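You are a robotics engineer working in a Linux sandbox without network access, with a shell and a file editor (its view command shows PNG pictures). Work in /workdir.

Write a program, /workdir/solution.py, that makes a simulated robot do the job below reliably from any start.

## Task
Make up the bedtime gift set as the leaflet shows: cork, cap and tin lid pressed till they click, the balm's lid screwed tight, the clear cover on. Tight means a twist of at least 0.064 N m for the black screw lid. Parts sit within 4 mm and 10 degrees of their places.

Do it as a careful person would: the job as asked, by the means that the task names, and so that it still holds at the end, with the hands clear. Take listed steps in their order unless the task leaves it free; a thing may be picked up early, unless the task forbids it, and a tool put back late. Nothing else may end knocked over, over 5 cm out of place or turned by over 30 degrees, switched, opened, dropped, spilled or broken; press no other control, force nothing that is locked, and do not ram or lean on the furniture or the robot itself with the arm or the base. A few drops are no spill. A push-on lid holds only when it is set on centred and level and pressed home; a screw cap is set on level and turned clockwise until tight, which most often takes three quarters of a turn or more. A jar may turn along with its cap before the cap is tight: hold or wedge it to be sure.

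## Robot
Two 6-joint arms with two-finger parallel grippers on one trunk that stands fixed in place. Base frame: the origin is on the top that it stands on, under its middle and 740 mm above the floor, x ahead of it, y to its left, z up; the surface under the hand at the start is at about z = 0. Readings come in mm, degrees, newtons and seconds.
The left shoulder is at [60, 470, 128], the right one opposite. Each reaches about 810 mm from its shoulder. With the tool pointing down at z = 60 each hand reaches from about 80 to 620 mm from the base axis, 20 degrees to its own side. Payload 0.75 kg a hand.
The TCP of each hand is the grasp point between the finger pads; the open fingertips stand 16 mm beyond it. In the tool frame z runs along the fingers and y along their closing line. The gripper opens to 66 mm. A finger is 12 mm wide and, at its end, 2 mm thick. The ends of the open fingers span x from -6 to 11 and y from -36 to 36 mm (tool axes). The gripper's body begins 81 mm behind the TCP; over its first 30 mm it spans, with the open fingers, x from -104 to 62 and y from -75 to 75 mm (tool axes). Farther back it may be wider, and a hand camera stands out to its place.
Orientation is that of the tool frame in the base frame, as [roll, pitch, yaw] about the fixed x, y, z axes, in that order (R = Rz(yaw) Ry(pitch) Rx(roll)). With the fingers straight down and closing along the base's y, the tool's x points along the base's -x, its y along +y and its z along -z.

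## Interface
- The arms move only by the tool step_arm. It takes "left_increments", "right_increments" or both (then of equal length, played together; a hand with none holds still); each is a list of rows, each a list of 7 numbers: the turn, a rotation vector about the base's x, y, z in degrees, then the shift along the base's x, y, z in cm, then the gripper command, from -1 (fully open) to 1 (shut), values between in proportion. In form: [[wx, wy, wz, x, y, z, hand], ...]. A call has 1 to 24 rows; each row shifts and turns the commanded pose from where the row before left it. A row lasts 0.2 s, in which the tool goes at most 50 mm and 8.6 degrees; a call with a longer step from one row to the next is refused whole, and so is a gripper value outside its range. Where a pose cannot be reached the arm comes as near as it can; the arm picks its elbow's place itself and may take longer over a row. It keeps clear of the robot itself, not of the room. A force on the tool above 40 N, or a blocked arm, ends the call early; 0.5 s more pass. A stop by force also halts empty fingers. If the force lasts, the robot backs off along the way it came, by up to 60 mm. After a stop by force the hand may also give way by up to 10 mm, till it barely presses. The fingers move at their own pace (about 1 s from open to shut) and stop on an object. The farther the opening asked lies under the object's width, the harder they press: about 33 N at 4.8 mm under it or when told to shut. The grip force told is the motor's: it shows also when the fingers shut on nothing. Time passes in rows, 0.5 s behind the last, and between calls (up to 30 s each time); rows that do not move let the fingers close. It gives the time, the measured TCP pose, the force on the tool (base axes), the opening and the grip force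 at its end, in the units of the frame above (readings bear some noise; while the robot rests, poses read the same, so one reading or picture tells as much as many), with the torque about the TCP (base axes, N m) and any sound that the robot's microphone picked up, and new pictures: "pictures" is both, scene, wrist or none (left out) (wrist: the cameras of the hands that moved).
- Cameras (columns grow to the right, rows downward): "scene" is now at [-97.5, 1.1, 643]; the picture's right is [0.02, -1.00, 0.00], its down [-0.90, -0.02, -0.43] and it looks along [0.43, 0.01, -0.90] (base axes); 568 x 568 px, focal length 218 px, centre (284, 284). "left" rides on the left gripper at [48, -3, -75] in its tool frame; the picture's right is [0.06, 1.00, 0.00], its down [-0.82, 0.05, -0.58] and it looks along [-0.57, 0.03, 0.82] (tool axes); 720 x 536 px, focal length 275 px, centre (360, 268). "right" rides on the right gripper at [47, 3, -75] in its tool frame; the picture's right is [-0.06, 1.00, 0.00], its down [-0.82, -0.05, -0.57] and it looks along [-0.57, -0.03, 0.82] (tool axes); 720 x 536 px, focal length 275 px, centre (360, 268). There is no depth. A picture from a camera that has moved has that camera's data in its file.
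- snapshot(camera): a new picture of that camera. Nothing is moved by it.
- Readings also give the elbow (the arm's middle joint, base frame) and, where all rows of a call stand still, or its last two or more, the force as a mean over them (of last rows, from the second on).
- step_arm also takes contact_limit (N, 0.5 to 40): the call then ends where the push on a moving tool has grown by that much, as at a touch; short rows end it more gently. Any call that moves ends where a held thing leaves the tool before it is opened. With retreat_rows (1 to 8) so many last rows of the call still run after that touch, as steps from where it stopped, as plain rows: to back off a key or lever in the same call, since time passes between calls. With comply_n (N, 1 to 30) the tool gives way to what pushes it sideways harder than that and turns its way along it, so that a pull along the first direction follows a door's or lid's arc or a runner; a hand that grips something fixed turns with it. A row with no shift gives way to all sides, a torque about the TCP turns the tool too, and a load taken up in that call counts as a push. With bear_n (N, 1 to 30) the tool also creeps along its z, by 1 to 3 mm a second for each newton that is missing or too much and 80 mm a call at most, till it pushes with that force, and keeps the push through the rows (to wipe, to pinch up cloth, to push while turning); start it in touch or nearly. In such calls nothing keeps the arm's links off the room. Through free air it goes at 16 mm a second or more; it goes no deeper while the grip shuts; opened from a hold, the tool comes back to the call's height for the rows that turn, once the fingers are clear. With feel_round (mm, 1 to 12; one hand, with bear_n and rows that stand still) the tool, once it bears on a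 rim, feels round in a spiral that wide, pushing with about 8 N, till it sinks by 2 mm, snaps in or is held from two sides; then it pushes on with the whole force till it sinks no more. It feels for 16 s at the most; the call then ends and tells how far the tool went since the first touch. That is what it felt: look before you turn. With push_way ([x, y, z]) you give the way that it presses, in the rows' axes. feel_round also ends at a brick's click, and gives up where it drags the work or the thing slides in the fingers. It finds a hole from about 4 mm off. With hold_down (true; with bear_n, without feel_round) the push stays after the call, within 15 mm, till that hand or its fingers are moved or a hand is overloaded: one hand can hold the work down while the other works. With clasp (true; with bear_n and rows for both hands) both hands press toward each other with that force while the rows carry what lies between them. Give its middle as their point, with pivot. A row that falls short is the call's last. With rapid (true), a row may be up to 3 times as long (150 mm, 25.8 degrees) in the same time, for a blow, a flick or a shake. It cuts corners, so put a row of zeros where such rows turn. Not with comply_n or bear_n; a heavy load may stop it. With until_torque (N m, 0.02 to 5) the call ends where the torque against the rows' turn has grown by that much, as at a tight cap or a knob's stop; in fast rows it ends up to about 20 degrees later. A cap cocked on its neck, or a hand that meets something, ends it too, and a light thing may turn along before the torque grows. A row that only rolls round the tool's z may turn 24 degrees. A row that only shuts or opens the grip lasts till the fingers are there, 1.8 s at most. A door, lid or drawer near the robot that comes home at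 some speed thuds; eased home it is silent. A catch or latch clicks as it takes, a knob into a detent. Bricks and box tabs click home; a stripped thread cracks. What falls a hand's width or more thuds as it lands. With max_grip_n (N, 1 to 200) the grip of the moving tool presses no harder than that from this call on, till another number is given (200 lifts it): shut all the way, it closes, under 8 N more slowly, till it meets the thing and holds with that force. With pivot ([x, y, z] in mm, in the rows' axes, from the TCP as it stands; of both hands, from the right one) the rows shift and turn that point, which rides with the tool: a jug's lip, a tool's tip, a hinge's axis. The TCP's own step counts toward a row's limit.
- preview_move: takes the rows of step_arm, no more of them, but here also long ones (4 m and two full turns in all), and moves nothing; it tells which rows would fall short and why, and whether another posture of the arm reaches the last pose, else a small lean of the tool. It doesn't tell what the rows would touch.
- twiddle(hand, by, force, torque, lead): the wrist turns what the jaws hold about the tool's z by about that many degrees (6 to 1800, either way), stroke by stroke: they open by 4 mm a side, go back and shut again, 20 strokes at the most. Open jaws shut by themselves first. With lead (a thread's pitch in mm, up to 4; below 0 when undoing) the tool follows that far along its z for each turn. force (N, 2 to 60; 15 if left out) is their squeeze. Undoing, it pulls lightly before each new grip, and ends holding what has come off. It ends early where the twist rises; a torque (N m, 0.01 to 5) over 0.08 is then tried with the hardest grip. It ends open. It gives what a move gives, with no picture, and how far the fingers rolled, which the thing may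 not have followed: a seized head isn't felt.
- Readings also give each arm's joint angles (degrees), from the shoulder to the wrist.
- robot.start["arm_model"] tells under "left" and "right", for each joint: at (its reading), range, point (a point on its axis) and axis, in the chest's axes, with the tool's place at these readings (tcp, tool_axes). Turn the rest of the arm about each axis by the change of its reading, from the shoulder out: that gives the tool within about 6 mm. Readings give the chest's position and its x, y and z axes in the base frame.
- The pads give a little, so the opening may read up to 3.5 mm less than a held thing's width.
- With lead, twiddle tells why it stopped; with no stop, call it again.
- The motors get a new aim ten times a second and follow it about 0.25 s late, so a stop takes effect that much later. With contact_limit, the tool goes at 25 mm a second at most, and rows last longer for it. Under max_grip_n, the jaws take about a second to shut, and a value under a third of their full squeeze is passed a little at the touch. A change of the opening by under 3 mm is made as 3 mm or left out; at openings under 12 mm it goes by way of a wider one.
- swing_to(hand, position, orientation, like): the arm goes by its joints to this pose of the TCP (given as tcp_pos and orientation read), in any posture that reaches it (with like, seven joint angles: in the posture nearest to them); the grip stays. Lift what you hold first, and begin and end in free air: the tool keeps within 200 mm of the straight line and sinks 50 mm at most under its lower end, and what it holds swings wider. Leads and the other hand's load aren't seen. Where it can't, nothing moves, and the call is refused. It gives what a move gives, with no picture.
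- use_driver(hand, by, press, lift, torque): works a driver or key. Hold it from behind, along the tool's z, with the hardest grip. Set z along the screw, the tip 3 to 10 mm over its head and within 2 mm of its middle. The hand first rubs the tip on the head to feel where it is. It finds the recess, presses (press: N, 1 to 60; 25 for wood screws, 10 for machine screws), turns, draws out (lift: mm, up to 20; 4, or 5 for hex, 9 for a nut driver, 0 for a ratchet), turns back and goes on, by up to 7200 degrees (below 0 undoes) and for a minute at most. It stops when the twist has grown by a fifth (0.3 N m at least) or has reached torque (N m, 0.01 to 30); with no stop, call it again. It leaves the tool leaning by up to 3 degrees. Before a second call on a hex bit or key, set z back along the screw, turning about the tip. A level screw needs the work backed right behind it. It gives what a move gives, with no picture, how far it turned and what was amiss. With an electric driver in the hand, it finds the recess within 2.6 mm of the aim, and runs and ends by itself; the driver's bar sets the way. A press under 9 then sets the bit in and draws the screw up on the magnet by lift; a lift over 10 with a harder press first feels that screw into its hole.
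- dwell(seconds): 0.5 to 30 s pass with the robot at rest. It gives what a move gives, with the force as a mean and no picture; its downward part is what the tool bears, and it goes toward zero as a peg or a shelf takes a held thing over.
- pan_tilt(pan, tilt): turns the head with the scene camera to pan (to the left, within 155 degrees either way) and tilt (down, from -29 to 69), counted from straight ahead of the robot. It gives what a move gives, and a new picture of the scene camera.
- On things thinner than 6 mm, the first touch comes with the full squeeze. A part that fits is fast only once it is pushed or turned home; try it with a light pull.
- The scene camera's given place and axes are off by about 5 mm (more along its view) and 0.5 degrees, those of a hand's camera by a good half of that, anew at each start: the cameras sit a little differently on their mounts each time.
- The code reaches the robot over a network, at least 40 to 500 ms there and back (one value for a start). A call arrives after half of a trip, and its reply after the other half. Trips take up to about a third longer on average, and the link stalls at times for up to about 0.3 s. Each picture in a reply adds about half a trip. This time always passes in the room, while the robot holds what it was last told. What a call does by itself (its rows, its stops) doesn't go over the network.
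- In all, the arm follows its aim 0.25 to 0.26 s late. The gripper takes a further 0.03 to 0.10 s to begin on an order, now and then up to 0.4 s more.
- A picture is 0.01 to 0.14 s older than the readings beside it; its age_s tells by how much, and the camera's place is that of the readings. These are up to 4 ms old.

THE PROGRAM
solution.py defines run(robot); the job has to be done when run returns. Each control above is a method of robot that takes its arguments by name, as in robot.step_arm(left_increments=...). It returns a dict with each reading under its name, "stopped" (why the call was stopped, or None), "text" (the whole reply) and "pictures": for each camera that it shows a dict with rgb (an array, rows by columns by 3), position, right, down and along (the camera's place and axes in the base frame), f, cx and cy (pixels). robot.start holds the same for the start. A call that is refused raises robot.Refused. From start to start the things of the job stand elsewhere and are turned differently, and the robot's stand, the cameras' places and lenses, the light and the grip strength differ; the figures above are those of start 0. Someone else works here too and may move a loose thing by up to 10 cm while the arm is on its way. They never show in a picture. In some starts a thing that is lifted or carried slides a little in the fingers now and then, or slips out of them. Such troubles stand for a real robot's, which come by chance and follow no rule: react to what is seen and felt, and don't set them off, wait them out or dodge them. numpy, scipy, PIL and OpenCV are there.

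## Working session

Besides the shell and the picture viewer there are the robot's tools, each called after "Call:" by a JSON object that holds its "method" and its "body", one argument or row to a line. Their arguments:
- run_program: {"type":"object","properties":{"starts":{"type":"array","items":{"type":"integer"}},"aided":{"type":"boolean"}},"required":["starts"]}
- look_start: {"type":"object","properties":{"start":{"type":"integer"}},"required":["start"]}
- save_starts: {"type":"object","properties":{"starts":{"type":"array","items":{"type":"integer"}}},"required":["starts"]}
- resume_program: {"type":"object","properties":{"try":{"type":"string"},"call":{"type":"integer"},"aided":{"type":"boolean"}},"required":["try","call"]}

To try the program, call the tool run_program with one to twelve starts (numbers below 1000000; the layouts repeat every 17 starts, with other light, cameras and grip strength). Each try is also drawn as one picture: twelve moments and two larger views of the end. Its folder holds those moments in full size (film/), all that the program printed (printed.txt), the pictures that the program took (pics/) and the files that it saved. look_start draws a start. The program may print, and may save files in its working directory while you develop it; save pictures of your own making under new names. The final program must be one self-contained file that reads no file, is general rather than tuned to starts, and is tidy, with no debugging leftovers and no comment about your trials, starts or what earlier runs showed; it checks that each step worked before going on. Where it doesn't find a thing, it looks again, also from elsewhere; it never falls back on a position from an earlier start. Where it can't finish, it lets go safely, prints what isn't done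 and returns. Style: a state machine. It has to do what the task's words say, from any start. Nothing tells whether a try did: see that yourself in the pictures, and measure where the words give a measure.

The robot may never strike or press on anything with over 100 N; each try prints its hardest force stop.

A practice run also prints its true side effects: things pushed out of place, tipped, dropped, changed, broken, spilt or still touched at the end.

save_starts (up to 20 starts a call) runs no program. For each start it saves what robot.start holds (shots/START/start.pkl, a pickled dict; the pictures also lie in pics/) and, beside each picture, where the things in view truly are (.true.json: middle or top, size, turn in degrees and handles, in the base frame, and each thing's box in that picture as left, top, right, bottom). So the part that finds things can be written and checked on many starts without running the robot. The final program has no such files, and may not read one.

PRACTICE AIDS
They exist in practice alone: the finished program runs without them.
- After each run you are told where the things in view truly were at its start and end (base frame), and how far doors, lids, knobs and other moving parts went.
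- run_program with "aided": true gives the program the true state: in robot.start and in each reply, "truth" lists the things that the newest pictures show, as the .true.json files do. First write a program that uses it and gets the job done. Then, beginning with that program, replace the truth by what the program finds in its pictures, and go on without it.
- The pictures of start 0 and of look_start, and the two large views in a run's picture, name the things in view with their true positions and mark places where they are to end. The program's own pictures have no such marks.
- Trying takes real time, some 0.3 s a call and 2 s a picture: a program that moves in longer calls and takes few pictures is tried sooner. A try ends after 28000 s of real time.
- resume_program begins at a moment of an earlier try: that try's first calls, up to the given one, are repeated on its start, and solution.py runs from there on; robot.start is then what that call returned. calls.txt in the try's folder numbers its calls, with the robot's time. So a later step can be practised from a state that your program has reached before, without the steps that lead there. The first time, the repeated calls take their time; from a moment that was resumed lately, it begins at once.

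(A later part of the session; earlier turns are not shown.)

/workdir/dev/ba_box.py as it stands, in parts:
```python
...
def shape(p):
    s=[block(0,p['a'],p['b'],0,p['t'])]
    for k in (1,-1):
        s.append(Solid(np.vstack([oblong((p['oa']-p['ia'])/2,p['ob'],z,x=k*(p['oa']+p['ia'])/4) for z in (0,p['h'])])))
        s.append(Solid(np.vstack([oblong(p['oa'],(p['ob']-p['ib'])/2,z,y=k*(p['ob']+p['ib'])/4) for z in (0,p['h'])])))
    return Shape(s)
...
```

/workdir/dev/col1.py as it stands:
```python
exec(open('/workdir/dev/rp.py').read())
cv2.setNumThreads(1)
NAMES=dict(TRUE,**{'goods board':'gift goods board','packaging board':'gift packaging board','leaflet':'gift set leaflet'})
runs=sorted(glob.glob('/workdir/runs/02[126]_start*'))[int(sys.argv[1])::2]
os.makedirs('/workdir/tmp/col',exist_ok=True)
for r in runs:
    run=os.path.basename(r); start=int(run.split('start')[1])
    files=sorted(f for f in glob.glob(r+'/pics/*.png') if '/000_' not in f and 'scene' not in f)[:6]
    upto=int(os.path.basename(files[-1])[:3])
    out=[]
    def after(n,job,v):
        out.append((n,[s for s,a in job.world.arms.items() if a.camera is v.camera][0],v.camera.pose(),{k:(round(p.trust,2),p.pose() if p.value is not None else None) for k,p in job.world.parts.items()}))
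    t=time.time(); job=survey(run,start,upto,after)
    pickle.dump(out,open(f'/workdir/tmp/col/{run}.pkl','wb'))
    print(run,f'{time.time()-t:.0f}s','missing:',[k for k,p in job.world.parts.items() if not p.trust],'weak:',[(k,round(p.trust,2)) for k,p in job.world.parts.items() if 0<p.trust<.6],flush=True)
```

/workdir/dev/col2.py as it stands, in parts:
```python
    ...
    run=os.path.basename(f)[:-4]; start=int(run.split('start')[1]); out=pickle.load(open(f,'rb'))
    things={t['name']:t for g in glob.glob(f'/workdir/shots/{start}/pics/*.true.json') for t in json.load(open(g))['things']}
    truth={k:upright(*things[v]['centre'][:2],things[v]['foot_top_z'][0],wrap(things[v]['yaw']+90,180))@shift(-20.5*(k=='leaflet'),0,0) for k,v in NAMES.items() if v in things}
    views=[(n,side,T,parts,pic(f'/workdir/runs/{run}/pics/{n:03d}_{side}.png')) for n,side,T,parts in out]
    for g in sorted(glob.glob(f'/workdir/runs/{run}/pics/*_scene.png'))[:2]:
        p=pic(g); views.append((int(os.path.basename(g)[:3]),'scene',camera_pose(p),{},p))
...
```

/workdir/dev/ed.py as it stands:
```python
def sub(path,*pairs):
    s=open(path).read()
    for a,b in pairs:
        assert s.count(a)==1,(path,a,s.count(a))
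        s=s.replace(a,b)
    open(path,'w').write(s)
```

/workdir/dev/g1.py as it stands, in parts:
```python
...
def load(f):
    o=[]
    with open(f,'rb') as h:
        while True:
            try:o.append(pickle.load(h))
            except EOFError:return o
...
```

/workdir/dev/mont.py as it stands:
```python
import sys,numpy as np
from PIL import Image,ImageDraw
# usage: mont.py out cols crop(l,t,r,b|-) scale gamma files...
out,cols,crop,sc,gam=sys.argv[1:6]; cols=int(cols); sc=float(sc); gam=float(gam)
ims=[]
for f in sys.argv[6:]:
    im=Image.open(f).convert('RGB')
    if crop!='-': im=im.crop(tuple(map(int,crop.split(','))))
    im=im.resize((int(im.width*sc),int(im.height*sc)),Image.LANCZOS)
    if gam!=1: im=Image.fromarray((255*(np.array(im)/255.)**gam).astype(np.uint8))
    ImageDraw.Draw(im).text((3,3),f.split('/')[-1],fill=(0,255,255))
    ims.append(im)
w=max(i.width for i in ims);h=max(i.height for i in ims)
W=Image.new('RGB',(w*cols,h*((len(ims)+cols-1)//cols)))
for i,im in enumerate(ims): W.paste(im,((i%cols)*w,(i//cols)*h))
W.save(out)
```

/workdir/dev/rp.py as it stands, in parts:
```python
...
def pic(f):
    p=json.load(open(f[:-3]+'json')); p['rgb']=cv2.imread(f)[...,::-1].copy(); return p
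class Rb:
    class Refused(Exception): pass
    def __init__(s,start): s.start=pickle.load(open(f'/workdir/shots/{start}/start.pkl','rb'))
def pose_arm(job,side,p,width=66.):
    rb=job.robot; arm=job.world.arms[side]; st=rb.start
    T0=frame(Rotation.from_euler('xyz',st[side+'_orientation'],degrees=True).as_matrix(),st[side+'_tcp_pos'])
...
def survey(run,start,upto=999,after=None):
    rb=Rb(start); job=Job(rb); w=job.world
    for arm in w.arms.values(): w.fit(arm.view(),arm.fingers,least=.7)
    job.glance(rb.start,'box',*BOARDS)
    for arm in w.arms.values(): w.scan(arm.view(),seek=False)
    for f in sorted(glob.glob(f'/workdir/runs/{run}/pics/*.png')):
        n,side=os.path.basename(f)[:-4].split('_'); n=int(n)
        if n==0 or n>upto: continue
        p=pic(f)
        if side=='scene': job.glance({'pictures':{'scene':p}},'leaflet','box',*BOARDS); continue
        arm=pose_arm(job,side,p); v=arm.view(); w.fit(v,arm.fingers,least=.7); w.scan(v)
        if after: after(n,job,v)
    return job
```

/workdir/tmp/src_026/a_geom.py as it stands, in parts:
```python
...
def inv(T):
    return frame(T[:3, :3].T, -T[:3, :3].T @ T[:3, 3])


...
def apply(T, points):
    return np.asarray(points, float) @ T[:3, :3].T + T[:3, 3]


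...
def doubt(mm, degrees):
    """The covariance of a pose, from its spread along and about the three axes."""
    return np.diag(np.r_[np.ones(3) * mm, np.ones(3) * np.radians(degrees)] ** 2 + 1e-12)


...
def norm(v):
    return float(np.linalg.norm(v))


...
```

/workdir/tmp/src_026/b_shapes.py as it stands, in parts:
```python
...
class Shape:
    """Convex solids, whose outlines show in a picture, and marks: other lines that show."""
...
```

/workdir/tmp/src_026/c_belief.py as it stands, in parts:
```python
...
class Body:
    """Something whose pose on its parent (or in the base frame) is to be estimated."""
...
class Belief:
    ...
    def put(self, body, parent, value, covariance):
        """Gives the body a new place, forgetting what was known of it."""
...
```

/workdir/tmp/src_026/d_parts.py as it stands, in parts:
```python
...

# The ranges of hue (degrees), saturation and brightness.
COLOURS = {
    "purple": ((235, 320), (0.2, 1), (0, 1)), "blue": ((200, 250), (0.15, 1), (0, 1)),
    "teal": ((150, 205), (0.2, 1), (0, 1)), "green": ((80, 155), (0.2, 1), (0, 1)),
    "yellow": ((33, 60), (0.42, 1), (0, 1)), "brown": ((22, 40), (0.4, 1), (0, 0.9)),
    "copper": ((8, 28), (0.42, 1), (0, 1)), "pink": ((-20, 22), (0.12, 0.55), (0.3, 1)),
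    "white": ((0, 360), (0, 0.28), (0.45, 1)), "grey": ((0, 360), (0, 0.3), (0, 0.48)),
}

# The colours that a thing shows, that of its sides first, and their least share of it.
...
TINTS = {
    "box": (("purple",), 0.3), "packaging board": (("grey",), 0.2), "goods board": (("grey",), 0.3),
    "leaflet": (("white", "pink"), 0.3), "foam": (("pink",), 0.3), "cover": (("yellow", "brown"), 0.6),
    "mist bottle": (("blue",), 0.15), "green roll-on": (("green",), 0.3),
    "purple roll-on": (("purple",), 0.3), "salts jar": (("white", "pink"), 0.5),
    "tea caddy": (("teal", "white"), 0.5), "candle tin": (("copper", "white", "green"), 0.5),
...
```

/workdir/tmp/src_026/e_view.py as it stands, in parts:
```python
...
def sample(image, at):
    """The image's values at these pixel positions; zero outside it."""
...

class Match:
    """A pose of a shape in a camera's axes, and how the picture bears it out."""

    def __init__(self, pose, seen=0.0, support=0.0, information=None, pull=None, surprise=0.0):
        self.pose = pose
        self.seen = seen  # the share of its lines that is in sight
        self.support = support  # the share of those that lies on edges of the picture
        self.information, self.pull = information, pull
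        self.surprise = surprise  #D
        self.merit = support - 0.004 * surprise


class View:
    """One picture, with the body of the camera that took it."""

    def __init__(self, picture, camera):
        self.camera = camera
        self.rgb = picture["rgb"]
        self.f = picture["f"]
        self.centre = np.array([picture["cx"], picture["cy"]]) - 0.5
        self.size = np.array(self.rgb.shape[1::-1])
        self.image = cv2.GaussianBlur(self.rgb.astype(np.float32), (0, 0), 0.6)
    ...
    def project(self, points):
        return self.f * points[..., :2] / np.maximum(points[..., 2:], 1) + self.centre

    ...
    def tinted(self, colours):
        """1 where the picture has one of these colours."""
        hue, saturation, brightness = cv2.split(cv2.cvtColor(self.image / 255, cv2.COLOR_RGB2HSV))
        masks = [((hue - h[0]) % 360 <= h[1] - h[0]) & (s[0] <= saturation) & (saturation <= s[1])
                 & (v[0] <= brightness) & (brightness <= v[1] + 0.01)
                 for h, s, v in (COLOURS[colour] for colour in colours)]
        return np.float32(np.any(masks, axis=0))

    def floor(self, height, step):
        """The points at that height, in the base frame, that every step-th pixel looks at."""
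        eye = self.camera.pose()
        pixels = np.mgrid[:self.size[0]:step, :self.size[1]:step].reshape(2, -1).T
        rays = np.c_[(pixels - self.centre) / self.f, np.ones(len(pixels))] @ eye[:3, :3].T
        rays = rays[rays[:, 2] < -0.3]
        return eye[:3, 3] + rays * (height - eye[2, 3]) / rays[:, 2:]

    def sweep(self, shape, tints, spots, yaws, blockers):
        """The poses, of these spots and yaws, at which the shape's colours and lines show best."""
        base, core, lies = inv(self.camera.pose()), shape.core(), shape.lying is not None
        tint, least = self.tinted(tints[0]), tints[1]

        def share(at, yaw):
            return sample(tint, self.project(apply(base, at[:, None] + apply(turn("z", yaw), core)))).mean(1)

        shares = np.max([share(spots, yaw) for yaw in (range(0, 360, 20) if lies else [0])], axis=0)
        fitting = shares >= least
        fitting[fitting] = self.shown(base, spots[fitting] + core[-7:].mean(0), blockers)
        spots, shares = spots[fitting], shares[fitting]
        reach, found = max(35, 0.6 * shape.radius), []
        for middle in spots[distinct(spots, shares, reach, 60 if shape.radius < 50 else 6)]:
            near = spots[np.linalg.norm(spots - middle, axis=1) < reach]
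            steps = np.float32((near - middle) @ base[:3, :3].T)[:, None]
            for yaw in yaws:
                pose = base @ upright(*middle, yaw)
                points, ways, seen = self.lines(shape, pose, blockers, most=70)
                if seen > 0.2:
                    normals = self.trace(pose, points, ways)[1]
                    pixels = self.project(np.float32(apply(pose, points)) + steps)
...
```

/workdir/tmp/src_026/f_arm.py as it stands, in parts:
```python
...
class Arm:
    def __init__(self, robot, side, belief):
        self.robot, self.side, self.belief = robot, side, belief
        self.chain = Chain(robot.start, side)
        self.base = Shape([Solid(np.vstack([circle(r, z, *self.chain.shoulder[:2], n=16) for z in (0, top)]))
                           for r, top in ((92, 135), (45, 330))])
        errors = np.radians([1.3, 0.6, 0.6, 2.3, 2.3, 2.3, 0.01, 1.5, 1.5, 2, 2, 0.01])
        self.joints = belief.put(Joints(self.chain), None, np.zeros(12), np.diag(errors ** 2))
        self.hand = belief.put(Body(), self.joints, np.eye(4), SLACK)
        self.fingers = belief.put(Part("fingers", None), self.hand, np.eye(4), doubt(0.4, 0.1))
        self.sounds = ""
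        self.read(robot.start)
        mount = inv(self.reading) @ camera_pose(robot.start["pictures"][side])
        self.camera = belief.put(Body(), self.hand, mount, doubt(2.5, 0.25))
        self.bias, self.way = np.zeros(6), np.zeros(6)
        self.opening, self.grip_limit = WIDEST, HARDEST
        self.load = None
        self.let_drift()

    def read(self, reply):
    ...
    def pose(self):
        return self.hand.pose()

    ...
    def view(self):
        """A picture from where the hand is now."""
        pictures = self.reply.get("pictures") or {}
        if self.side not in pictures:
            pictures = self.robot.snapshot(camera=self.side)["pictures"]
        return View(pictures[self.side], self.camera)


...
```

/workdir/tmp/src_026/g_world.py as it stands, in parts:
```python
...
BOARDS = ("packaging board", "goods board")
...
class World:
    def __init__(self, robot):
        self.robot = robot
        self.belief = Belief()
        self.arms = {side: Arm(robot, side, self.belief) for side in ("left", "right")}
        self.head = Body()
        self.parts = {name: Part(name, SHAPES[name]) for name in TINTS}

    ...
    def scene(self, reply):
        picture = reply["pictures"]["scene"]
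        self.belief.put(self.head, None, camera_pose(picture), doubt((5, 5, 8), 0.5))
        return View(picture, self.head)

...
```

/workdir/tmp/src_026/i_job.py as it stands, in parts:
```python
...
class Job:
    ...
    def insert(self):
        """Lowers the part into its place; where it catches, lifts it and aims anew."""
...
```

View /workdir/tmp/a.png

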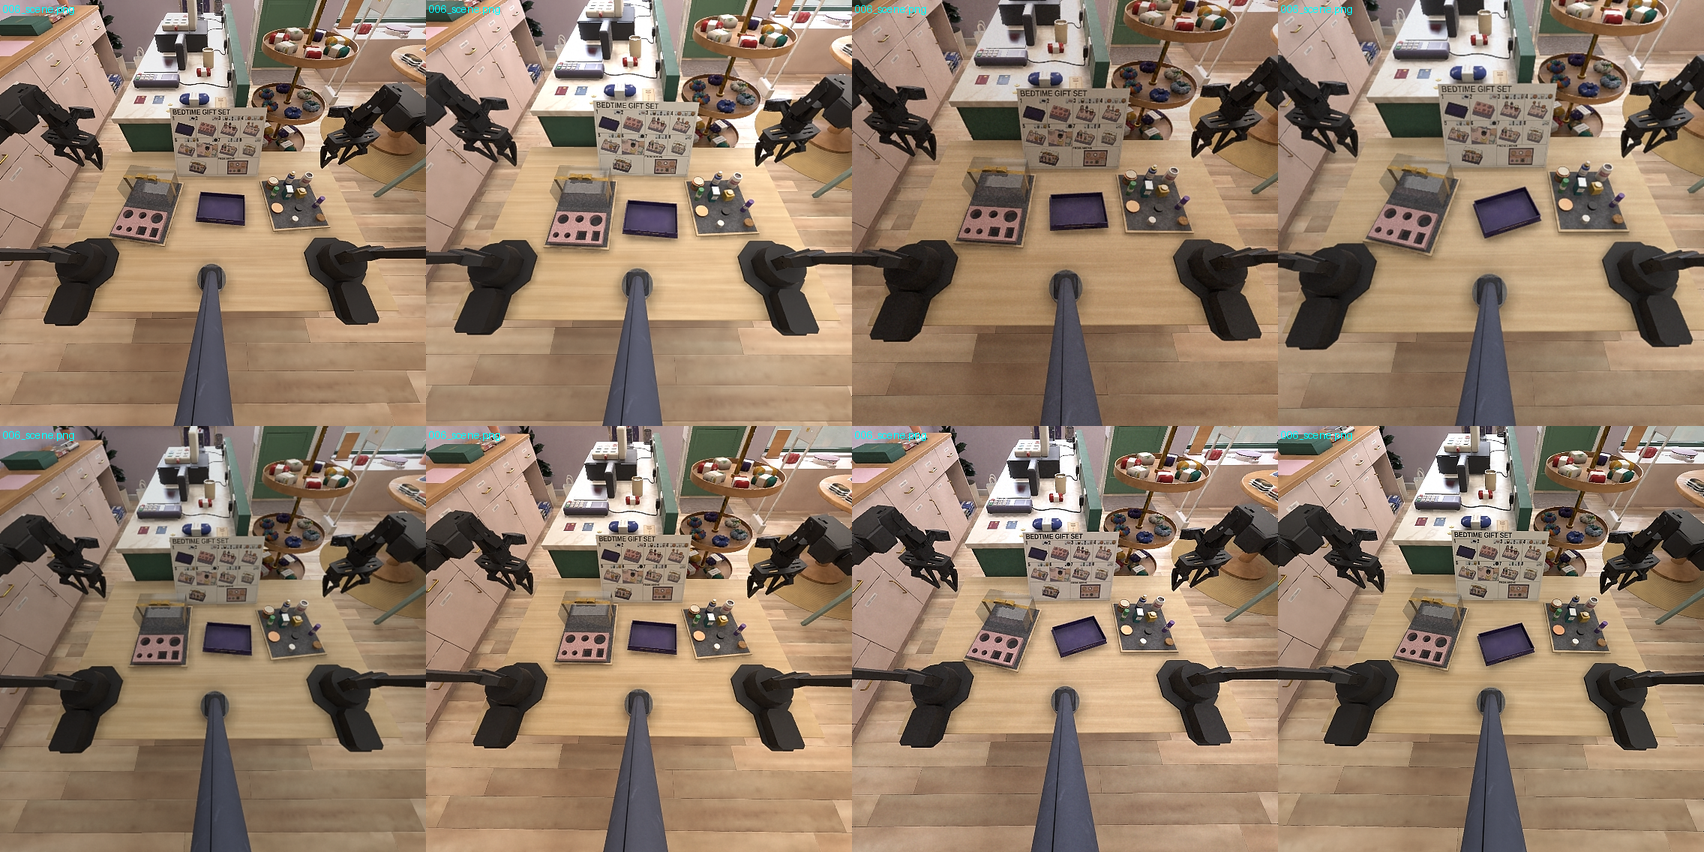

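```bash
cd /workdir; for r in runs/02[126]_start*; do echo -n "$(ls $r/pics | grep -c scene.png) "; done; echo; python3 - <<'E'
import sys; sys.path.insert(0,'dev')
from ed import sub
sub('src/d_parts.py',
('''# The ranges of hue (degrees), saturation and brightness.
''','''WOOD = np.float32([198, 164, 123])  # the table's red, green and blue in an even light

# The ranges of hue (degrees), saturation and brightness in that light.
'''),
('''"yellow": ((33, 60), (0.42, 1), (0, 1)), "brown": ((22, 40), (0.4, 1), (0, 0.9)),''','''"yellow": ((33, 60), (0.45, 1), (0, 1)), "brown": ((22, 40), (0.47, 1), (0, 0.9)),'''),
('''"grey": ((0, 360), (0, 0.3), (0, 0.48)),
''','''"grey": ((0, 360), (0, 0.3), (0, 0.48)),
    "wood": ((20, 60), (0.12, 1), (0.35, 1)),
'''))
sub('src/e_view.py',
('''class Match:
''','''class Camera(Body):
    gain = 1  # of red, green and blue; it evens out the light and the camera's colour cast


class Match:
'''),
('''    """One picture, with the body of the camera that took it."""''','''    """One picture, with the camera that took it."""'''),
('''        hue, saturation, brightness = cv2.split(cv2.cvtColor(self.image / 255, cv2.COLOR_RGB2HSV))
''','''        hue, saturation, brightness = cv2.split(cv2.cvtColor(self.image * self.camera.gain, cv2.COLOR_RGB2HSV))
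        brightness = np.minimum(brightness / 255, 1)
'''),
('''(brightness <= v[1] + 0.01)''','''(brightness <= v[1])'''),
('''    def sweep(self''','''    def balance(self):
        """Sets the camera's gain by the colour of the table, which has to fill much of the picture."""
        spots = self.floor(0, 6)
        spots = spots[(np.abs(spots[:, :2] - (300, 0)) < (200, 550)).all(1)]
        pixels = self.project(apply(inv(self.camera.pose()), spots))
        wood = pixels[sample(self.tinted(["wood"]), pixels) > 0.5]
        if len(wood) > 0.1 * len(pixels):
            self.camera.gain = WOOD / np.median(sample(self.image, wood), axis=0)

    def sweep(self'''))
sub('src/f_arm.py',('''self.camera = belief.put(Body(), self.hand, mount, doubt(2.5, 0.25))
''','''self.camera = belief.put(Camera(), self.hand, mount, doubt(2.5, 0.25))
        self.view().balance()
'''))
sub('src/g_world.py',('''self.head = Body()
''','''self.head = Camera()
        self.scene(robot.start).balance()
'''))
E
cat > dev/col5.py <<'E'
exec(open('/workdir/dev/rp.py').read())
D=pickle.load(open('/workdir/tmp/colD.pkl','rb'))
OLD=dict(COLOURS,yellow=((33,60),(.42,1),(0,1)),brown=((22,40),(.4,1),(0,.9)))
def gate(c,names,C):
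    h,s,v=cv2.cvtColor(np.float32(c).reshape(-1,1,3),cv2.COLOR_RGB2HSV)[:,0].T; v=np.minimum(v/255,1)
    return np.any([((h-a[0])%360<=a[1]-a[0])&(b[0]<=s)&(s<=b[1])&(d[0]<=v)&(v<=d[1]) for a,b,d in (C[n] for n in names)],0).mean()
G={}
for r in D:
    s=int(r['run'].split('start')[1])
    if s not in G:
        w=World(Rb(s)); G[s]={'scene':w.head.gain,'left':w.arms['left'].camera.gain,'right':w.arms['right'].camera.gain}
    r['g']=G[s][r['side']]
print('gains',np.percentile([r['g'] for r in D],[0,50,100],axis=0))
for k,(names,least) in TINTS.items():
    R=[r for r in D if k in r['cols'] and (r['side']!='scene' or k in('box','leaflet')+BOARDS)]
    if not R: continue
    a=np.array([gate(r['cols'][k],names,OLD) for r in R]); b=np.array([gate(r['cols'][k]*r['g'],names,COLOURS) for r in R])
    fa=np.array([gate(r['floor'],names,OLD) for r in R]); fb=np.array([gate(r['floor']*r['g'],names,COLOURS) for r in R])
    print(f'{k:16s} least {least} n={len(R):3d} pass old {(a>=least).mean():.2f} new {(b>=least).mean():.2f} | share p10/50 old',np.percentile(a,[10,50]),'new',np.percentile(b,[10,50]),'| floor p50/100 old',np.percentile(fa,[50,100]),'new',np.percentile(fb,[50,100]))
E
python3 dev/col5.py
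```

```text
2 2 2 2 2 2 2 2 2 2 2 2 2 2 2 2 2 2 2 2 2 2 3 2 2 2 2 2 2 2 2 2 2 2 2 2 
gains [[ 0.85  0.85  0.79]
 [ 1.02  1.02  1.03]
 [ 1.56  1.52  1.5 ]]
box              least 0.3 n=182 pass old 1.00 new 1.00 | share p10/50 old [ 1.  1.] new [ 1.  1.] | floor p50/100 old [ 0.19  0.3 ] new [ 0.19  0.3 ]
leaflet          least 0.3 n= 83 pass old 0.89 new 0.89 | share p10/50 old [ 0.3   0.76] new [ 0.3   0.76] | floor p50/100 old [ 0.13  0.24] new [ 0.11  0.23]
foam             least 0.3 n= 39 pass old 1.00 new 1.00 | share p10/50 old [ 0.71  0.71] new [ 0.71  0.71] | floor p50/100 old [ 0.13  0.19] new [ 0.13  0.14]
cover            least 0.6 n= 91 pass old 0.99 new 0.90 | share p10/50 old [ 0.76  1.  ] new [ 0.62  1.  ] | floor p50/100 old [ 0.08  0.55] new [ 0.02  0.1 ]
mist bottle      least 0.15 n= 80 pass old 0.97 new 0.99 | share p10/50 old [ 0.24  0.38] new [ 0.33  0.38] | floor p50/100 old [ 0.  0.] new [ 0.  0.]
green roll-on    least 0.3 n=112 pass old 0.98 new 0.98 | share p10/50 old [ 0.81  0.86] new [ 0.81  0.86] | floor p50/100 old [ 0.    0.01] new [ 0.    0.01]
purple roll-on   least 0.3 n= 64 pass old 0.97 new 0.97 | share p10/50 old [ 0.59  0.81] new [ 0.62  0.81] | floor p50/100 old [ 0.14  0.3 ] new [ 0.14  0.3 ]
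salts jar        least 0.5 n= 42 pass old 1.00 new 1.00 | share p10/50 old [ 0.76  0.95] new [ 0.77  0.95] | floor p50/100 old [ 0.05  0.23] new [ 0.05  0.07]
tea caddy        least 0.5 n= 92 pass old 0.98 new 0.98 | share p10/50 old [ 0.76  0.86] new [ 0.76  0.88] | floor p50/100 old [ 0.03  0.15] new [ 0.03  0.05]
candle tin       least 0.5 n=128 pass old 0.98 new 0.99 | share p10/50 old [ 0.67  0.81] new [ 0.71  0.81] | floor p50/100 old [ 0.06  0.34] new [ 0.05  0.2 ]
balm jar         least 0.15 n= 72 pass old 1.00 new 1.00 | share p10/50 old [ 0.43  0.52] new [ 0.38  0.5 ] | floor p50/100 old [ 0.01  0.17] new [ 0.01  0.01]
spray cap        least 0.35 n= 52 pass old 0.98 new 0.98 | share p10/50 old [ 0.52  1.  ] new [ 0.62  1.  ] | floor p50/100 old [ 0.02  0.12] new [ 0.02  0.05]
cork             least 0.55 n= 55 pass old 1.00 new 1.00 | share p10/50 old [ 0.92  1.  ] new [ 0.9  1. ] | floor p50/100 old [ 0.11  0.55] new [ 0.03  0.08]
tin lid          least 0.6 n= 99 pass old 1.00 new 1.00 | share p10/50 old [ 1.  1.] new [ 1.  1.] | floor p50/100 old [ 0.02  0.3 ] new [ 0.02  0.03]
screw lid        least 0.6 n= 66 pass old 1.00 new 1.00 | share p10/50 old [ 1.  1.] new [ 1.  1.] | floor p50/100 old [ 0.33  0.39] new [ 0.34  0.39]
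```

```bash
cd /workdir; python3 - <<'E'
import sys; sys.path.insert(0,'dev')
from ed import sub
sub('src/e_view.py',('60 if shape.radius < 50 else 6)','60 if shape.radius < 50 else 12)'))
sub('dev/rp.py',("""    p=json.load(open(f[:-3]+'json')); p['rgb']=cv2.imread(f)[...,::-1].copy(); return p""","""    p=json.load(open(f[:-3]+'json')); p['rgb']=cast(cv2.imread(f)[...,::-1].copy()); return p
CAST=np.array(eval(os.environ.get('CAST','1,1,1')))
def cast(im): return np.uint8(np.clip(im*CAST,0,255))"""),
("""    def __init__(s,start): s.start=pickle.load(open(f'/workdir/shots/{start}/start.pkl','rb'))""","""    def __init__(s,start):
        s.start=pickle.load(open(f'/workdir/shots/{start}/start.pkl','rb'))
        for p in s.start['pictures'].values(): p['rgb']=cast(p['rgb'])"""),
("""        if side=='scene': job.glance""","""        if side=='scene':
            for arm in w.arms.values(): arm.links=Shape([arm.base.solids[0]])
        if side=='scene': job.glance"""))
sub('dev/col1.py',("[int(sys.argv[1])::2]","[int(sys.argv[1])::int(sys.argv[2])]"),("    pickle.dump(out,open(f'/workdir/tmp/col/{run}.pkl','wb'))\n","""    things={t['name']:t for g in glob.glob(f'/workdir/shots/{start}/pics/*.true.json') for t in json.load(open(g))['things']}
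    off={k:round(norm(p.pose()[:2,3]-things[NAMES[k]]['centre'][:2])) for k,p in job.world.parts.items() if p.trust and NAMES[k] in things and k!='leaflet'}
    print('off>6:',{k:v for k,v in off.items() if v>6},end=' ')
"""),("if 0<p.trust<.6]","if 0<p.trust<.6 and k not in('leaflet','tea caddy')]"))
E
export OMP_NUM_THREADS=1 OPENBLAS_NUM_THREADS=1; (python3 dev/col1.py 0 2 > tmp/col0.txt 2>&1 & python3 dev/col1.py 1 2 > tmp/col1.txt 2>&1; wait); cat tmp/col0.txt tmp/col1.txt
```

```text
off>6: {} 021_start37 31s missing: [] weak: []
off>6: {'foam': 7, 'cover': 7} 021_start43 32s missing: [] weak: []
off>6: {'goods board': 7, 'mist bottle': 8, 'green roll-on': 8, 'purple roll-on': 9, 'salts jar': 10, 'tea caddy': 8, 'candle tin': 8, 'balm jar': 8, 'spray cap': 7, 'cork': 8, 'tin lid': 7, 'screw lid': 8} 021_start46 24s missing: [] weak: []
off>6: {} 021_start51 28s missing: [] weak: []
off>6: {'packaging board': 7, 'foam': 7, 'cover': 7} 021_start56 27s missing: [] weak: []
off>6: {'foam': 7, 'cover': 7} 021_start64 26s missing: [] weak: []
off>6: {'purple roll-on': 7, 'salts jar': 7, 'tea caddy': 7, 'screw lid': 7} 022_start100 29s missing: [] weak: []
off>6: {'box': 7, 'packaging board': 9, 'foam': 8, 'cover': 9, 'mist bottle': 8, 'green roll-on': 7, 'purple roll-on': 7, 'salts jar': 8, 'tea caddy': 7, 'candle tin': 8, 'balm jar': 7, 'tin lid': 7} 022_start111 33s missing: [] weak: []
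off>6: {} 022_start72 30s missing: [] weak: []
off>6: {} 022_start76 33s missing: [] weak: []
off>6: {'box': 8, 'goods board': 11, 'mist bottle': 12, 'green roll-on': 10, 'purple roll-on': 12, 'salts jar': 13, 'tea caddy': 12, 'candle tin': 11, 'balm jar': 12, 'spray cap': 10, 'cork': 12, 'tin lid': 10, 'screw lid': 11} 022_start87 29s missing: [] weak: []
off>6: {'goods board': 7, 'mist bottle': 7, 'purple roll-on': 8, 'salts jar': 8, 'tea caddy': 7, 'balm jar': 7, 'cork': 8, 'screw lid': 7} 022_start92 37s missing: [] weak: []
off>6: {} 026_start120 34s missing: ['tea caddy'] weak: []
off>6: {} 026_start122 32s missing: [] weak: []
off>6: {'cover': 7} 026_start124 23s missing: [] weak: []
off>6: {'goods board': 7, 'mist bottle': 10, 'green roll-on': 7, 'purple roll-on': 9, 'salts jar': 10, 'tea caddy': 8, 'candle tin': 9, 'balm jar': 9, 'spray cap': 7, 'cork': 9, 'screw lid': 8} 026_start126 30s missing: [] weak: []
off>6: {'packaging board': 8, 'foam': 8, 'cover': 8, 'mist bottle': 7, 'salts jar': 7, 'candle tin': 7, 'balm jar': 7} 026_start128 36s missing: [] weak: []
off>6: {'salts jar': 7} 026_start130 33s missing: [] weak: []
off>6: {} 021_start40 26s missing: [] weak: []
off>6: {} 021_start45 25s missing: [] weak: []
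off>6: {'cover': 7} 021_start48 30s missing: [] weak: []
off>6: {} 021_start52 33s missing: [] weak: []
off>6: {} 021_start61 23s missing: [] weak: []
off>6: {} 021_start67 24s missing: [] weak: []
off>6: {'foam': 8, 'cover': 8, 'mist bottle': 7, 'green roll-on': 7, 'salts jar': 7, 'candle tin': 9, 'tin lid': 7} 022_start103 35s missing: [] weak: []
off>6: {'box': 7, 'goods board': 9, 'mist bottle': 10, 'green roll-on': 9, 'purple roll-on': 11, 'salts jar': 11, 'tea caddy': 11, 'candle tin': 9, 'balm jar': 10, 'spray cap': 9, 'cork': 11, 'tin lid': 8, 'screw lid': 10} 022_start70 32s missing: [] weak: []
off>6: {'goods board': 9, 'mist bottle': 11, 'green roll-on': 9, 'purple roll-on': 11, 'salts jar': 12, 'tea caddy': 10, 'candle tin': 10, 'balm jar': 10, 'spray cap': 8, 'cork': 10, 'tin lid': 8, 'screw lid': 10} 022_start75 36s missing: [] weak: []
off>6: {} 022_start83 27s missing: [] weak: []
off>6: {} 022_start89 34s missing: [] weak: []
off>6: {} 022_start93 35s missing: [] weak: []
off>6: {'box': 7, 'goods board': 12, 'mist bottle': 11, 'green roll-on': 10, 'purple roll-on': 12, 'salts jar': 13, 'tea caddy': 12, 'candle tin': 11, 'balm jar': 11, 'spray cap': 9, 'cork': 11, 'tin lid': 9, 'screw lid': 10} 026_start121 34s missing: [] weak: []
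off>6: {} 026_start123 20s missing: [] weak: []
off>6: {} 026_start125 25s missing: [] weak: []
off>6: {} 026_start127 26s missing: [] weak: []
off>6: {} 026_start129 35s missing: [] weak: []
off>6: {'goods board': 9, 'mist bottle': 10, 'green roll-on': 8, 'purple roll-on': 10, 'salts jar': 11, 'tea caddy': 10, 'candle tin': 9, 'balm jar': 9, 'spray cap': 7, 'cork': 9, 'tin lid': 7, 'screw lid': 9} 026_start131 32s missing: [] weak: []
```

```bash
cd /workdir; cat runs/026_start131/printed.txt; cat runs/026_start131/calls.txt | sed -n 28,75p | tr '\n' ';'; ls runs/026_start131/pics | grep png | sed -n 1,60p | tr '\n' ' '
```

```text
The salts jar has slid in the fingers; it is taken anew.
grasp: the right arm stopped: stopped in row 5 (right hand): the force on the tool passed its limit at 62 N (the readings are from after the stop); the commanded pose is now the measured one
The gift set is made up.
28 134.1 s step_arm;29 136.8 s step_arm;30 138.9 s step_arm;31 140.3 s step_arm;32 142.8 s step_arm;33 145.3 s step_arm;34 152.1 s step_arm;35 156.2 s step_arm;36 158.6 s step_arm;37 163.3 s step_arm;38 166.9 s step_arm;39 168.2 s step_arm;40 171.2 s step_arm;41 172.7 s step_arm;42 174.9 s step_arm;43 179.7 s step_arm;44 182.2 s step_arm;45 185.0 s step_arm;46 187.2 s step_arm;47 189.1 s step_arm;48 191.1 s step_arm;49 193.1 s step_arm;50 194.6 s step_arm;51 196.4 s step_arm;52 198.9 s step_arm;53 201.9 s step_arm;54 204.0 s step_arm;55 205.4 s step_arm;56 206.6 s step_arm;57 207.7 s step_arm;58 208.8 s step_arm;59 210.6 s step_arm;60 212.5 s step_arm;61 218.0 s step_arm;62 220.2 s step_arm;63 222.6 s step_arm;64 225.6 s step_arm;65 227.9 s step_arm;66 229.8 s step_arm;67 232.4 s step_arm;68 238.0 s step_arm;69 241.4 s step_arm;70 244.1 s step_arm;71 245.5 s step_arm;72 247.2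 s step_arm;73 249.2 s step_arm;74 253.8 s step_arm;75 256.1 s step_arm;000_left.png 000_right.png 000_scene.png 006_scene.png 007_right.png 008_right.png 010_right.png 014_left.png 015_left.png 017_left.png 020_right.png 021_right.png 025_left.png 026_left.png 029_right.png 031_right.png 034_left.png 035_left.png 037_left.png 038_left.png 040_left.png 041_left.png 043_left.png 044_left.png 048_left.png 049_left.png 052_left.png 055_left.png 056_left.png 060_left.png 062_right.png 064_right.png 065_right.png 067_right.png 072_right.png 073_right.png 074_right.png 081_right.png 082_right.png 085_right.png 087_right.png 090_right.png 091_right.png 092_right.png 093_right.png 097_right.png 098_right.png 100_right.png 103_right.png 105_right.png 106_right.png 108_right.png 109_right.png 111_right.png 112_right.png 115_right.png 116_right.png 118_right.png 120_right.png 121_right.png 
```

```bash
cd /workdir; python3 dev/mont.py tmp/a.png 3 120,0,600,330 1.2 0.85 runs/026_start131/pics/{062,064,065,067,072,073,074,081,082,085,087,090}_right.png; sed -n 44,80p runs/026_start131/calls.txt | tr '\n' ';'; for n in 062 064 065 067 072 073 074 081 082 085 087 090; do python3 -c "
import json;p=json.load(open('runs/026_start131/pics/${n}_right.json'));print('$n',p['position'],p['along'])"; done
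```

```text
44 182.2 s step_arm;45 185.0 s step_arm;46 187.2 s step_arm;47 189.1 s step_arm;48 191.1 s step_arm;49 193.1 s step_arm;50 194.6 s step_arm;51 196.4 s step_arm;52 198.9 s step_arm;53 201.9 s step_arm;54 204.0 s step_arm;55 205.4 s step_arm;56 206.6 s step_arm;57 207.7 s step_arm;58 208.8 s step_arm;59 210.6 s step_arm;60 212.5 s step_arm;61 218.0 s step_arm;62 220.2 s step_arm;63 222.6 s step_arm;64 225.6 s step_arm;65 227.9 s step_arm;66 229.8 s step_arm;67 232.4 s step_arm;68 238.0 s step_arm;69 241.4 s step_arm;70 244.1 s step_arm;71 245.5 s step_arm;72 247.2 s step_arm;73 249.2 s step_arm;74 253.8 s step_arm;75 256.1 s step_arm;76 258.6 s step_arm;77 261.4 s step_arm;78 263.5 s step_arm;79 265.8 s step_arm;80 268.4 s step_arm;062 [365.3, -490.8, 192.6] [0.6505, 0.5002, -0.5715]
064 [363.9, -488.7, 157.4] [0.6567, 0.5005, -0.5641]
065 [365.4, -489.7, 113.1] [0.6627, 0.4972, -0.56]
067 [365.1, -489.9, 137.2] [0.6535, 0.4967, -0.5712]
072 [365.3, -489.3, 192.6] [0.6551, 0.5017, -0.5649]
073 [366.8, -489.9, 158.7] [0.6624, 0.4959, -0.5615]
074 [365.4, -491.2, 113.2] [0.663, 0.497, -0.5599]
081 [364.9, -491.0, 136.8] [0.6598, 0.4888, -0.5706]
082 [294.6, 0.9, 155.8] [0.6352, 0.4667, -0.6155]
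085 [295.7, -0.5, 133.7] [0.6458, 0.4677, -0.6034]
087 [296.4, -1.2, 105.2] [0.6451, 0.4699, -0.6026]
090 [294.7, -3.1, 171.3] [0.6377, 0.477, -0.6048]
```

View /workdir/tmp/a.png

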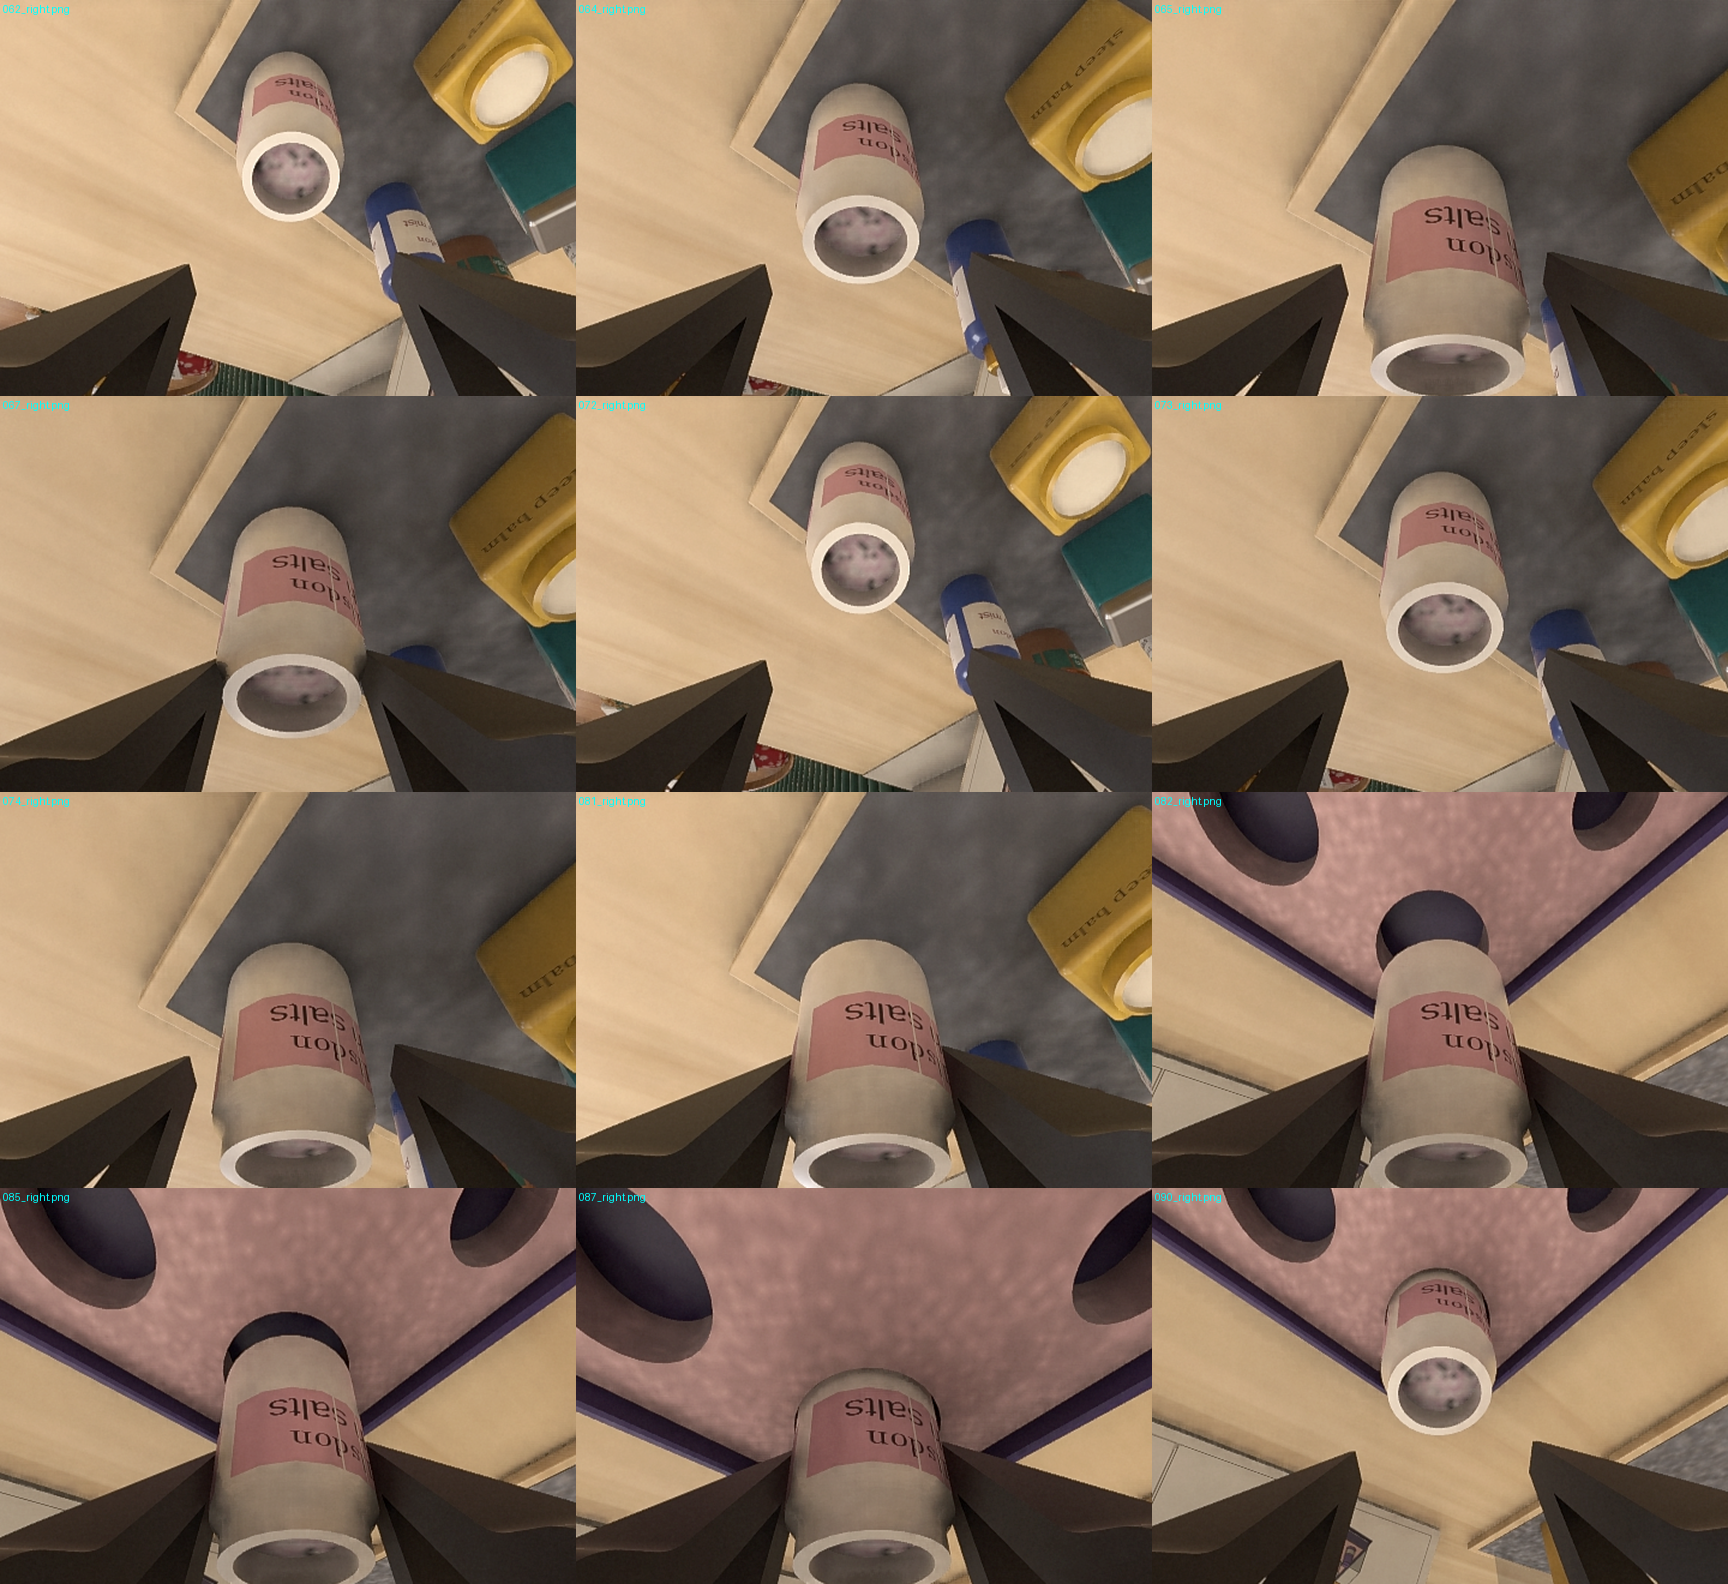

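```bash
cd /workdir; grep -n -v step_arm runs/026_start131/calls.txt | tr '\n' ';'; python3 - <<'E'
import glob,json,os
for f in sorted(glob.glob('runs/026_start131/pics/*_right.json'))[12:]:
    p=json.load(open(f)); print(os.path.basename(f)[:3],[round(x) for x in p['position']],end='; ')
E
```

```text
2:2 7.6 s swing_to;4:4 11.2 s swing_to;5:5 12.4 s pan_tilt;106:106 332.4 s snapshot;133:133 388.5 s snapshot;155:155 445.8 s snapshot;213:213 584.0 s snapshot;282:282 737.4 s swing_to;283:283 737.6 s snapshot;072 [365, -489, 193]; 073 [367, -490, 159]; 074 [365, -491, 113]; 081 [365, -491, 137]; 082 [295, 1, 156]; 085 [296, 0, 134]; 087 [296, -1, 105]; 090 [295, -3, 171]; 091 [385, -398, 239]; 092 [386, -394, 200]; 093 [386, -396, 141]; 097 [386, -398, 164]; 098 [306, -52, 187]; 100 [307, -51, 162]; 103 [306, -52, 136]; 105 [307, -54, 210]; 106 [392, -314, 202]; 108 [395, -309, 166]; 109 [395, -310, 131]; 111 [395, -309, 153]; 112 [305, -110, 179]; 115 [306, -111, 149]; 116 [305, -110, 149]; 118 [306, -112, 124]; 120 [305, -112, 172]; 121 [260, -263, 166]; 123 [261, -262, 132]; 124 [261, -263, 110]; 126 [261, -264, 134]; 127 [324, -127, 180]; 129 [323, -126, 156]; 131 [324, -126, 156]; 135 [325, -126, 146]; 138 [324, -128, 179]; 151 [323, -126, 180]; 153 [186, -350, 173]; 154 [189, -351, 138]; 155 [188, -352, 111]; 158 [188, -351, 134]; 159 [313, -62, 216]; 162 [315, -64, 189]; 165 [316, -62, 176]; 167 [316, -65, 218]; 175 [318, -64, 214]; 176 [219, -428, 186]; 177 [219, -424, 151]; 178 [216, -426, 129]; 180 [216, -428, 154]; 183 [369, 39, 208]; 185 [370, 40, 183]; 186 [371, 40, 184]; 189 [369, 42, 170]; 192 [369, 40, 212]; 204 [368, 40, 207]; 207 [315, -398, 195]; 208 [315, -393, 162]; 209 [315, -395, 131]; 211 [314, -395, 155]; 212 [238, -29, 175]; 214 [236, -29, 150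]; 215 [236, -29, 151]; 219 [237, -28, 124]; 221 [238, -30, 175]; 222 [320, -322, 212]; 223 [321, -320, 178]; 224 [321, -319, 142]; 227 [320, -319, 166]; 228 [232, -83, 184]; 231 [232, -81, 159]; 232 [232, -81, 159]; 235 [232, -82, 133]; 237 [233, -83, 186]; 238 [251, -397, 166]; 239 [251, -395, 133]; 240 [250, -393, 111]; 244 [252, -392, 135]; 245 [248, -73, 179]; 247 [248, -76, 155]; 248 [248, -75, 155]; 252 [248, -74, 148]; 264 [250, -75, 179]; 265 [325, -52, 165]; 266 [326, -51, 139]; 285 [325, -49, 174]; 286 [329, -49, 163]; 287 [330, -47, 136]; 304 [324, -50, 174]; 305 [331, -297, 222]; 306 [331, -297, 187]; 308 [330, -296, 153]; 310 [328, -295, 177]; 311 [245, -15, 199]; 313 [245, -12, 170]; 314 [246, -11, 170]; 316 [247, -10, 147]; 318 [246, -11, 198]; 319 [269, -506, 210]; 320 [271, -501, 176]; 321 [273, -499, 161]; 325 [304, -504, 213]; 327 [304, -504, 213]; 328 [298, -504, 172]; 329 [301, -504, 136]; 333 [296, -507, 156]; 334 [292, -5, 178]; 336 [293, -5, 152]; 337 [294, -6, 153]; 340 [294, -5, 129]; 343 [292, -7, 186]; 
```

```bash
cd /workdir; python3 dev/mont.py tmp/a.png 3 60,0,660,400 1 0.85 runs/026_start131/pics/{319,320,321,325,327,328}_right.png; sed -n 274,290p runs/026_start131/calls.txt | tr '\n' ';'; for n in 319 320 321 325 327 328 329; do python3 -c "
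import json;p=json.load(open('runs/026_start131/pics/${n}_right.json'));print('$n',p['position'],p['along'])"; done
```

```text
274 718.2 s step_arm;275 720.6 s step_arm;276 726.3 s step_arm;277 728.6 s step_arm;278 730.5 s step_arm;279 731.6 s step_arm;280 732.9 s step_arm;281 736.3 s step_arm;282 737.4 s swing_to;283 737.6 s snapshot;284 739.9 s step_arm;285 741.9 s step_arm;286 743.4 s step_arm;287 744.5 s step_arm;288 746.2 s step_arm;289 748.2 s step_arm;290 753.3 s step_arm;319 [268.6, -506.1, 210.3] [0.2836, 0.7159, -0.638]
320 [271.0, -501.0, 175.8] [0.2817, 0.7196, -0.6348]
321 [272.8, -499.2, 160.9] [0.3212, 0.725, -0.6093]
325 [304.4, -504.5, 212.8] [-0.0936, 0.773, -0.6275]
327 [304.0, -504.2, 213.0] [-0.0893, 0.7729, -0.6282]
328 [298.4, -504.0, 171.7] [-0.0904, 0.784, -0.6142]
329 [300.6, -504.3, 135.6] [-0.0917, 0.7884, -0.6083]
```

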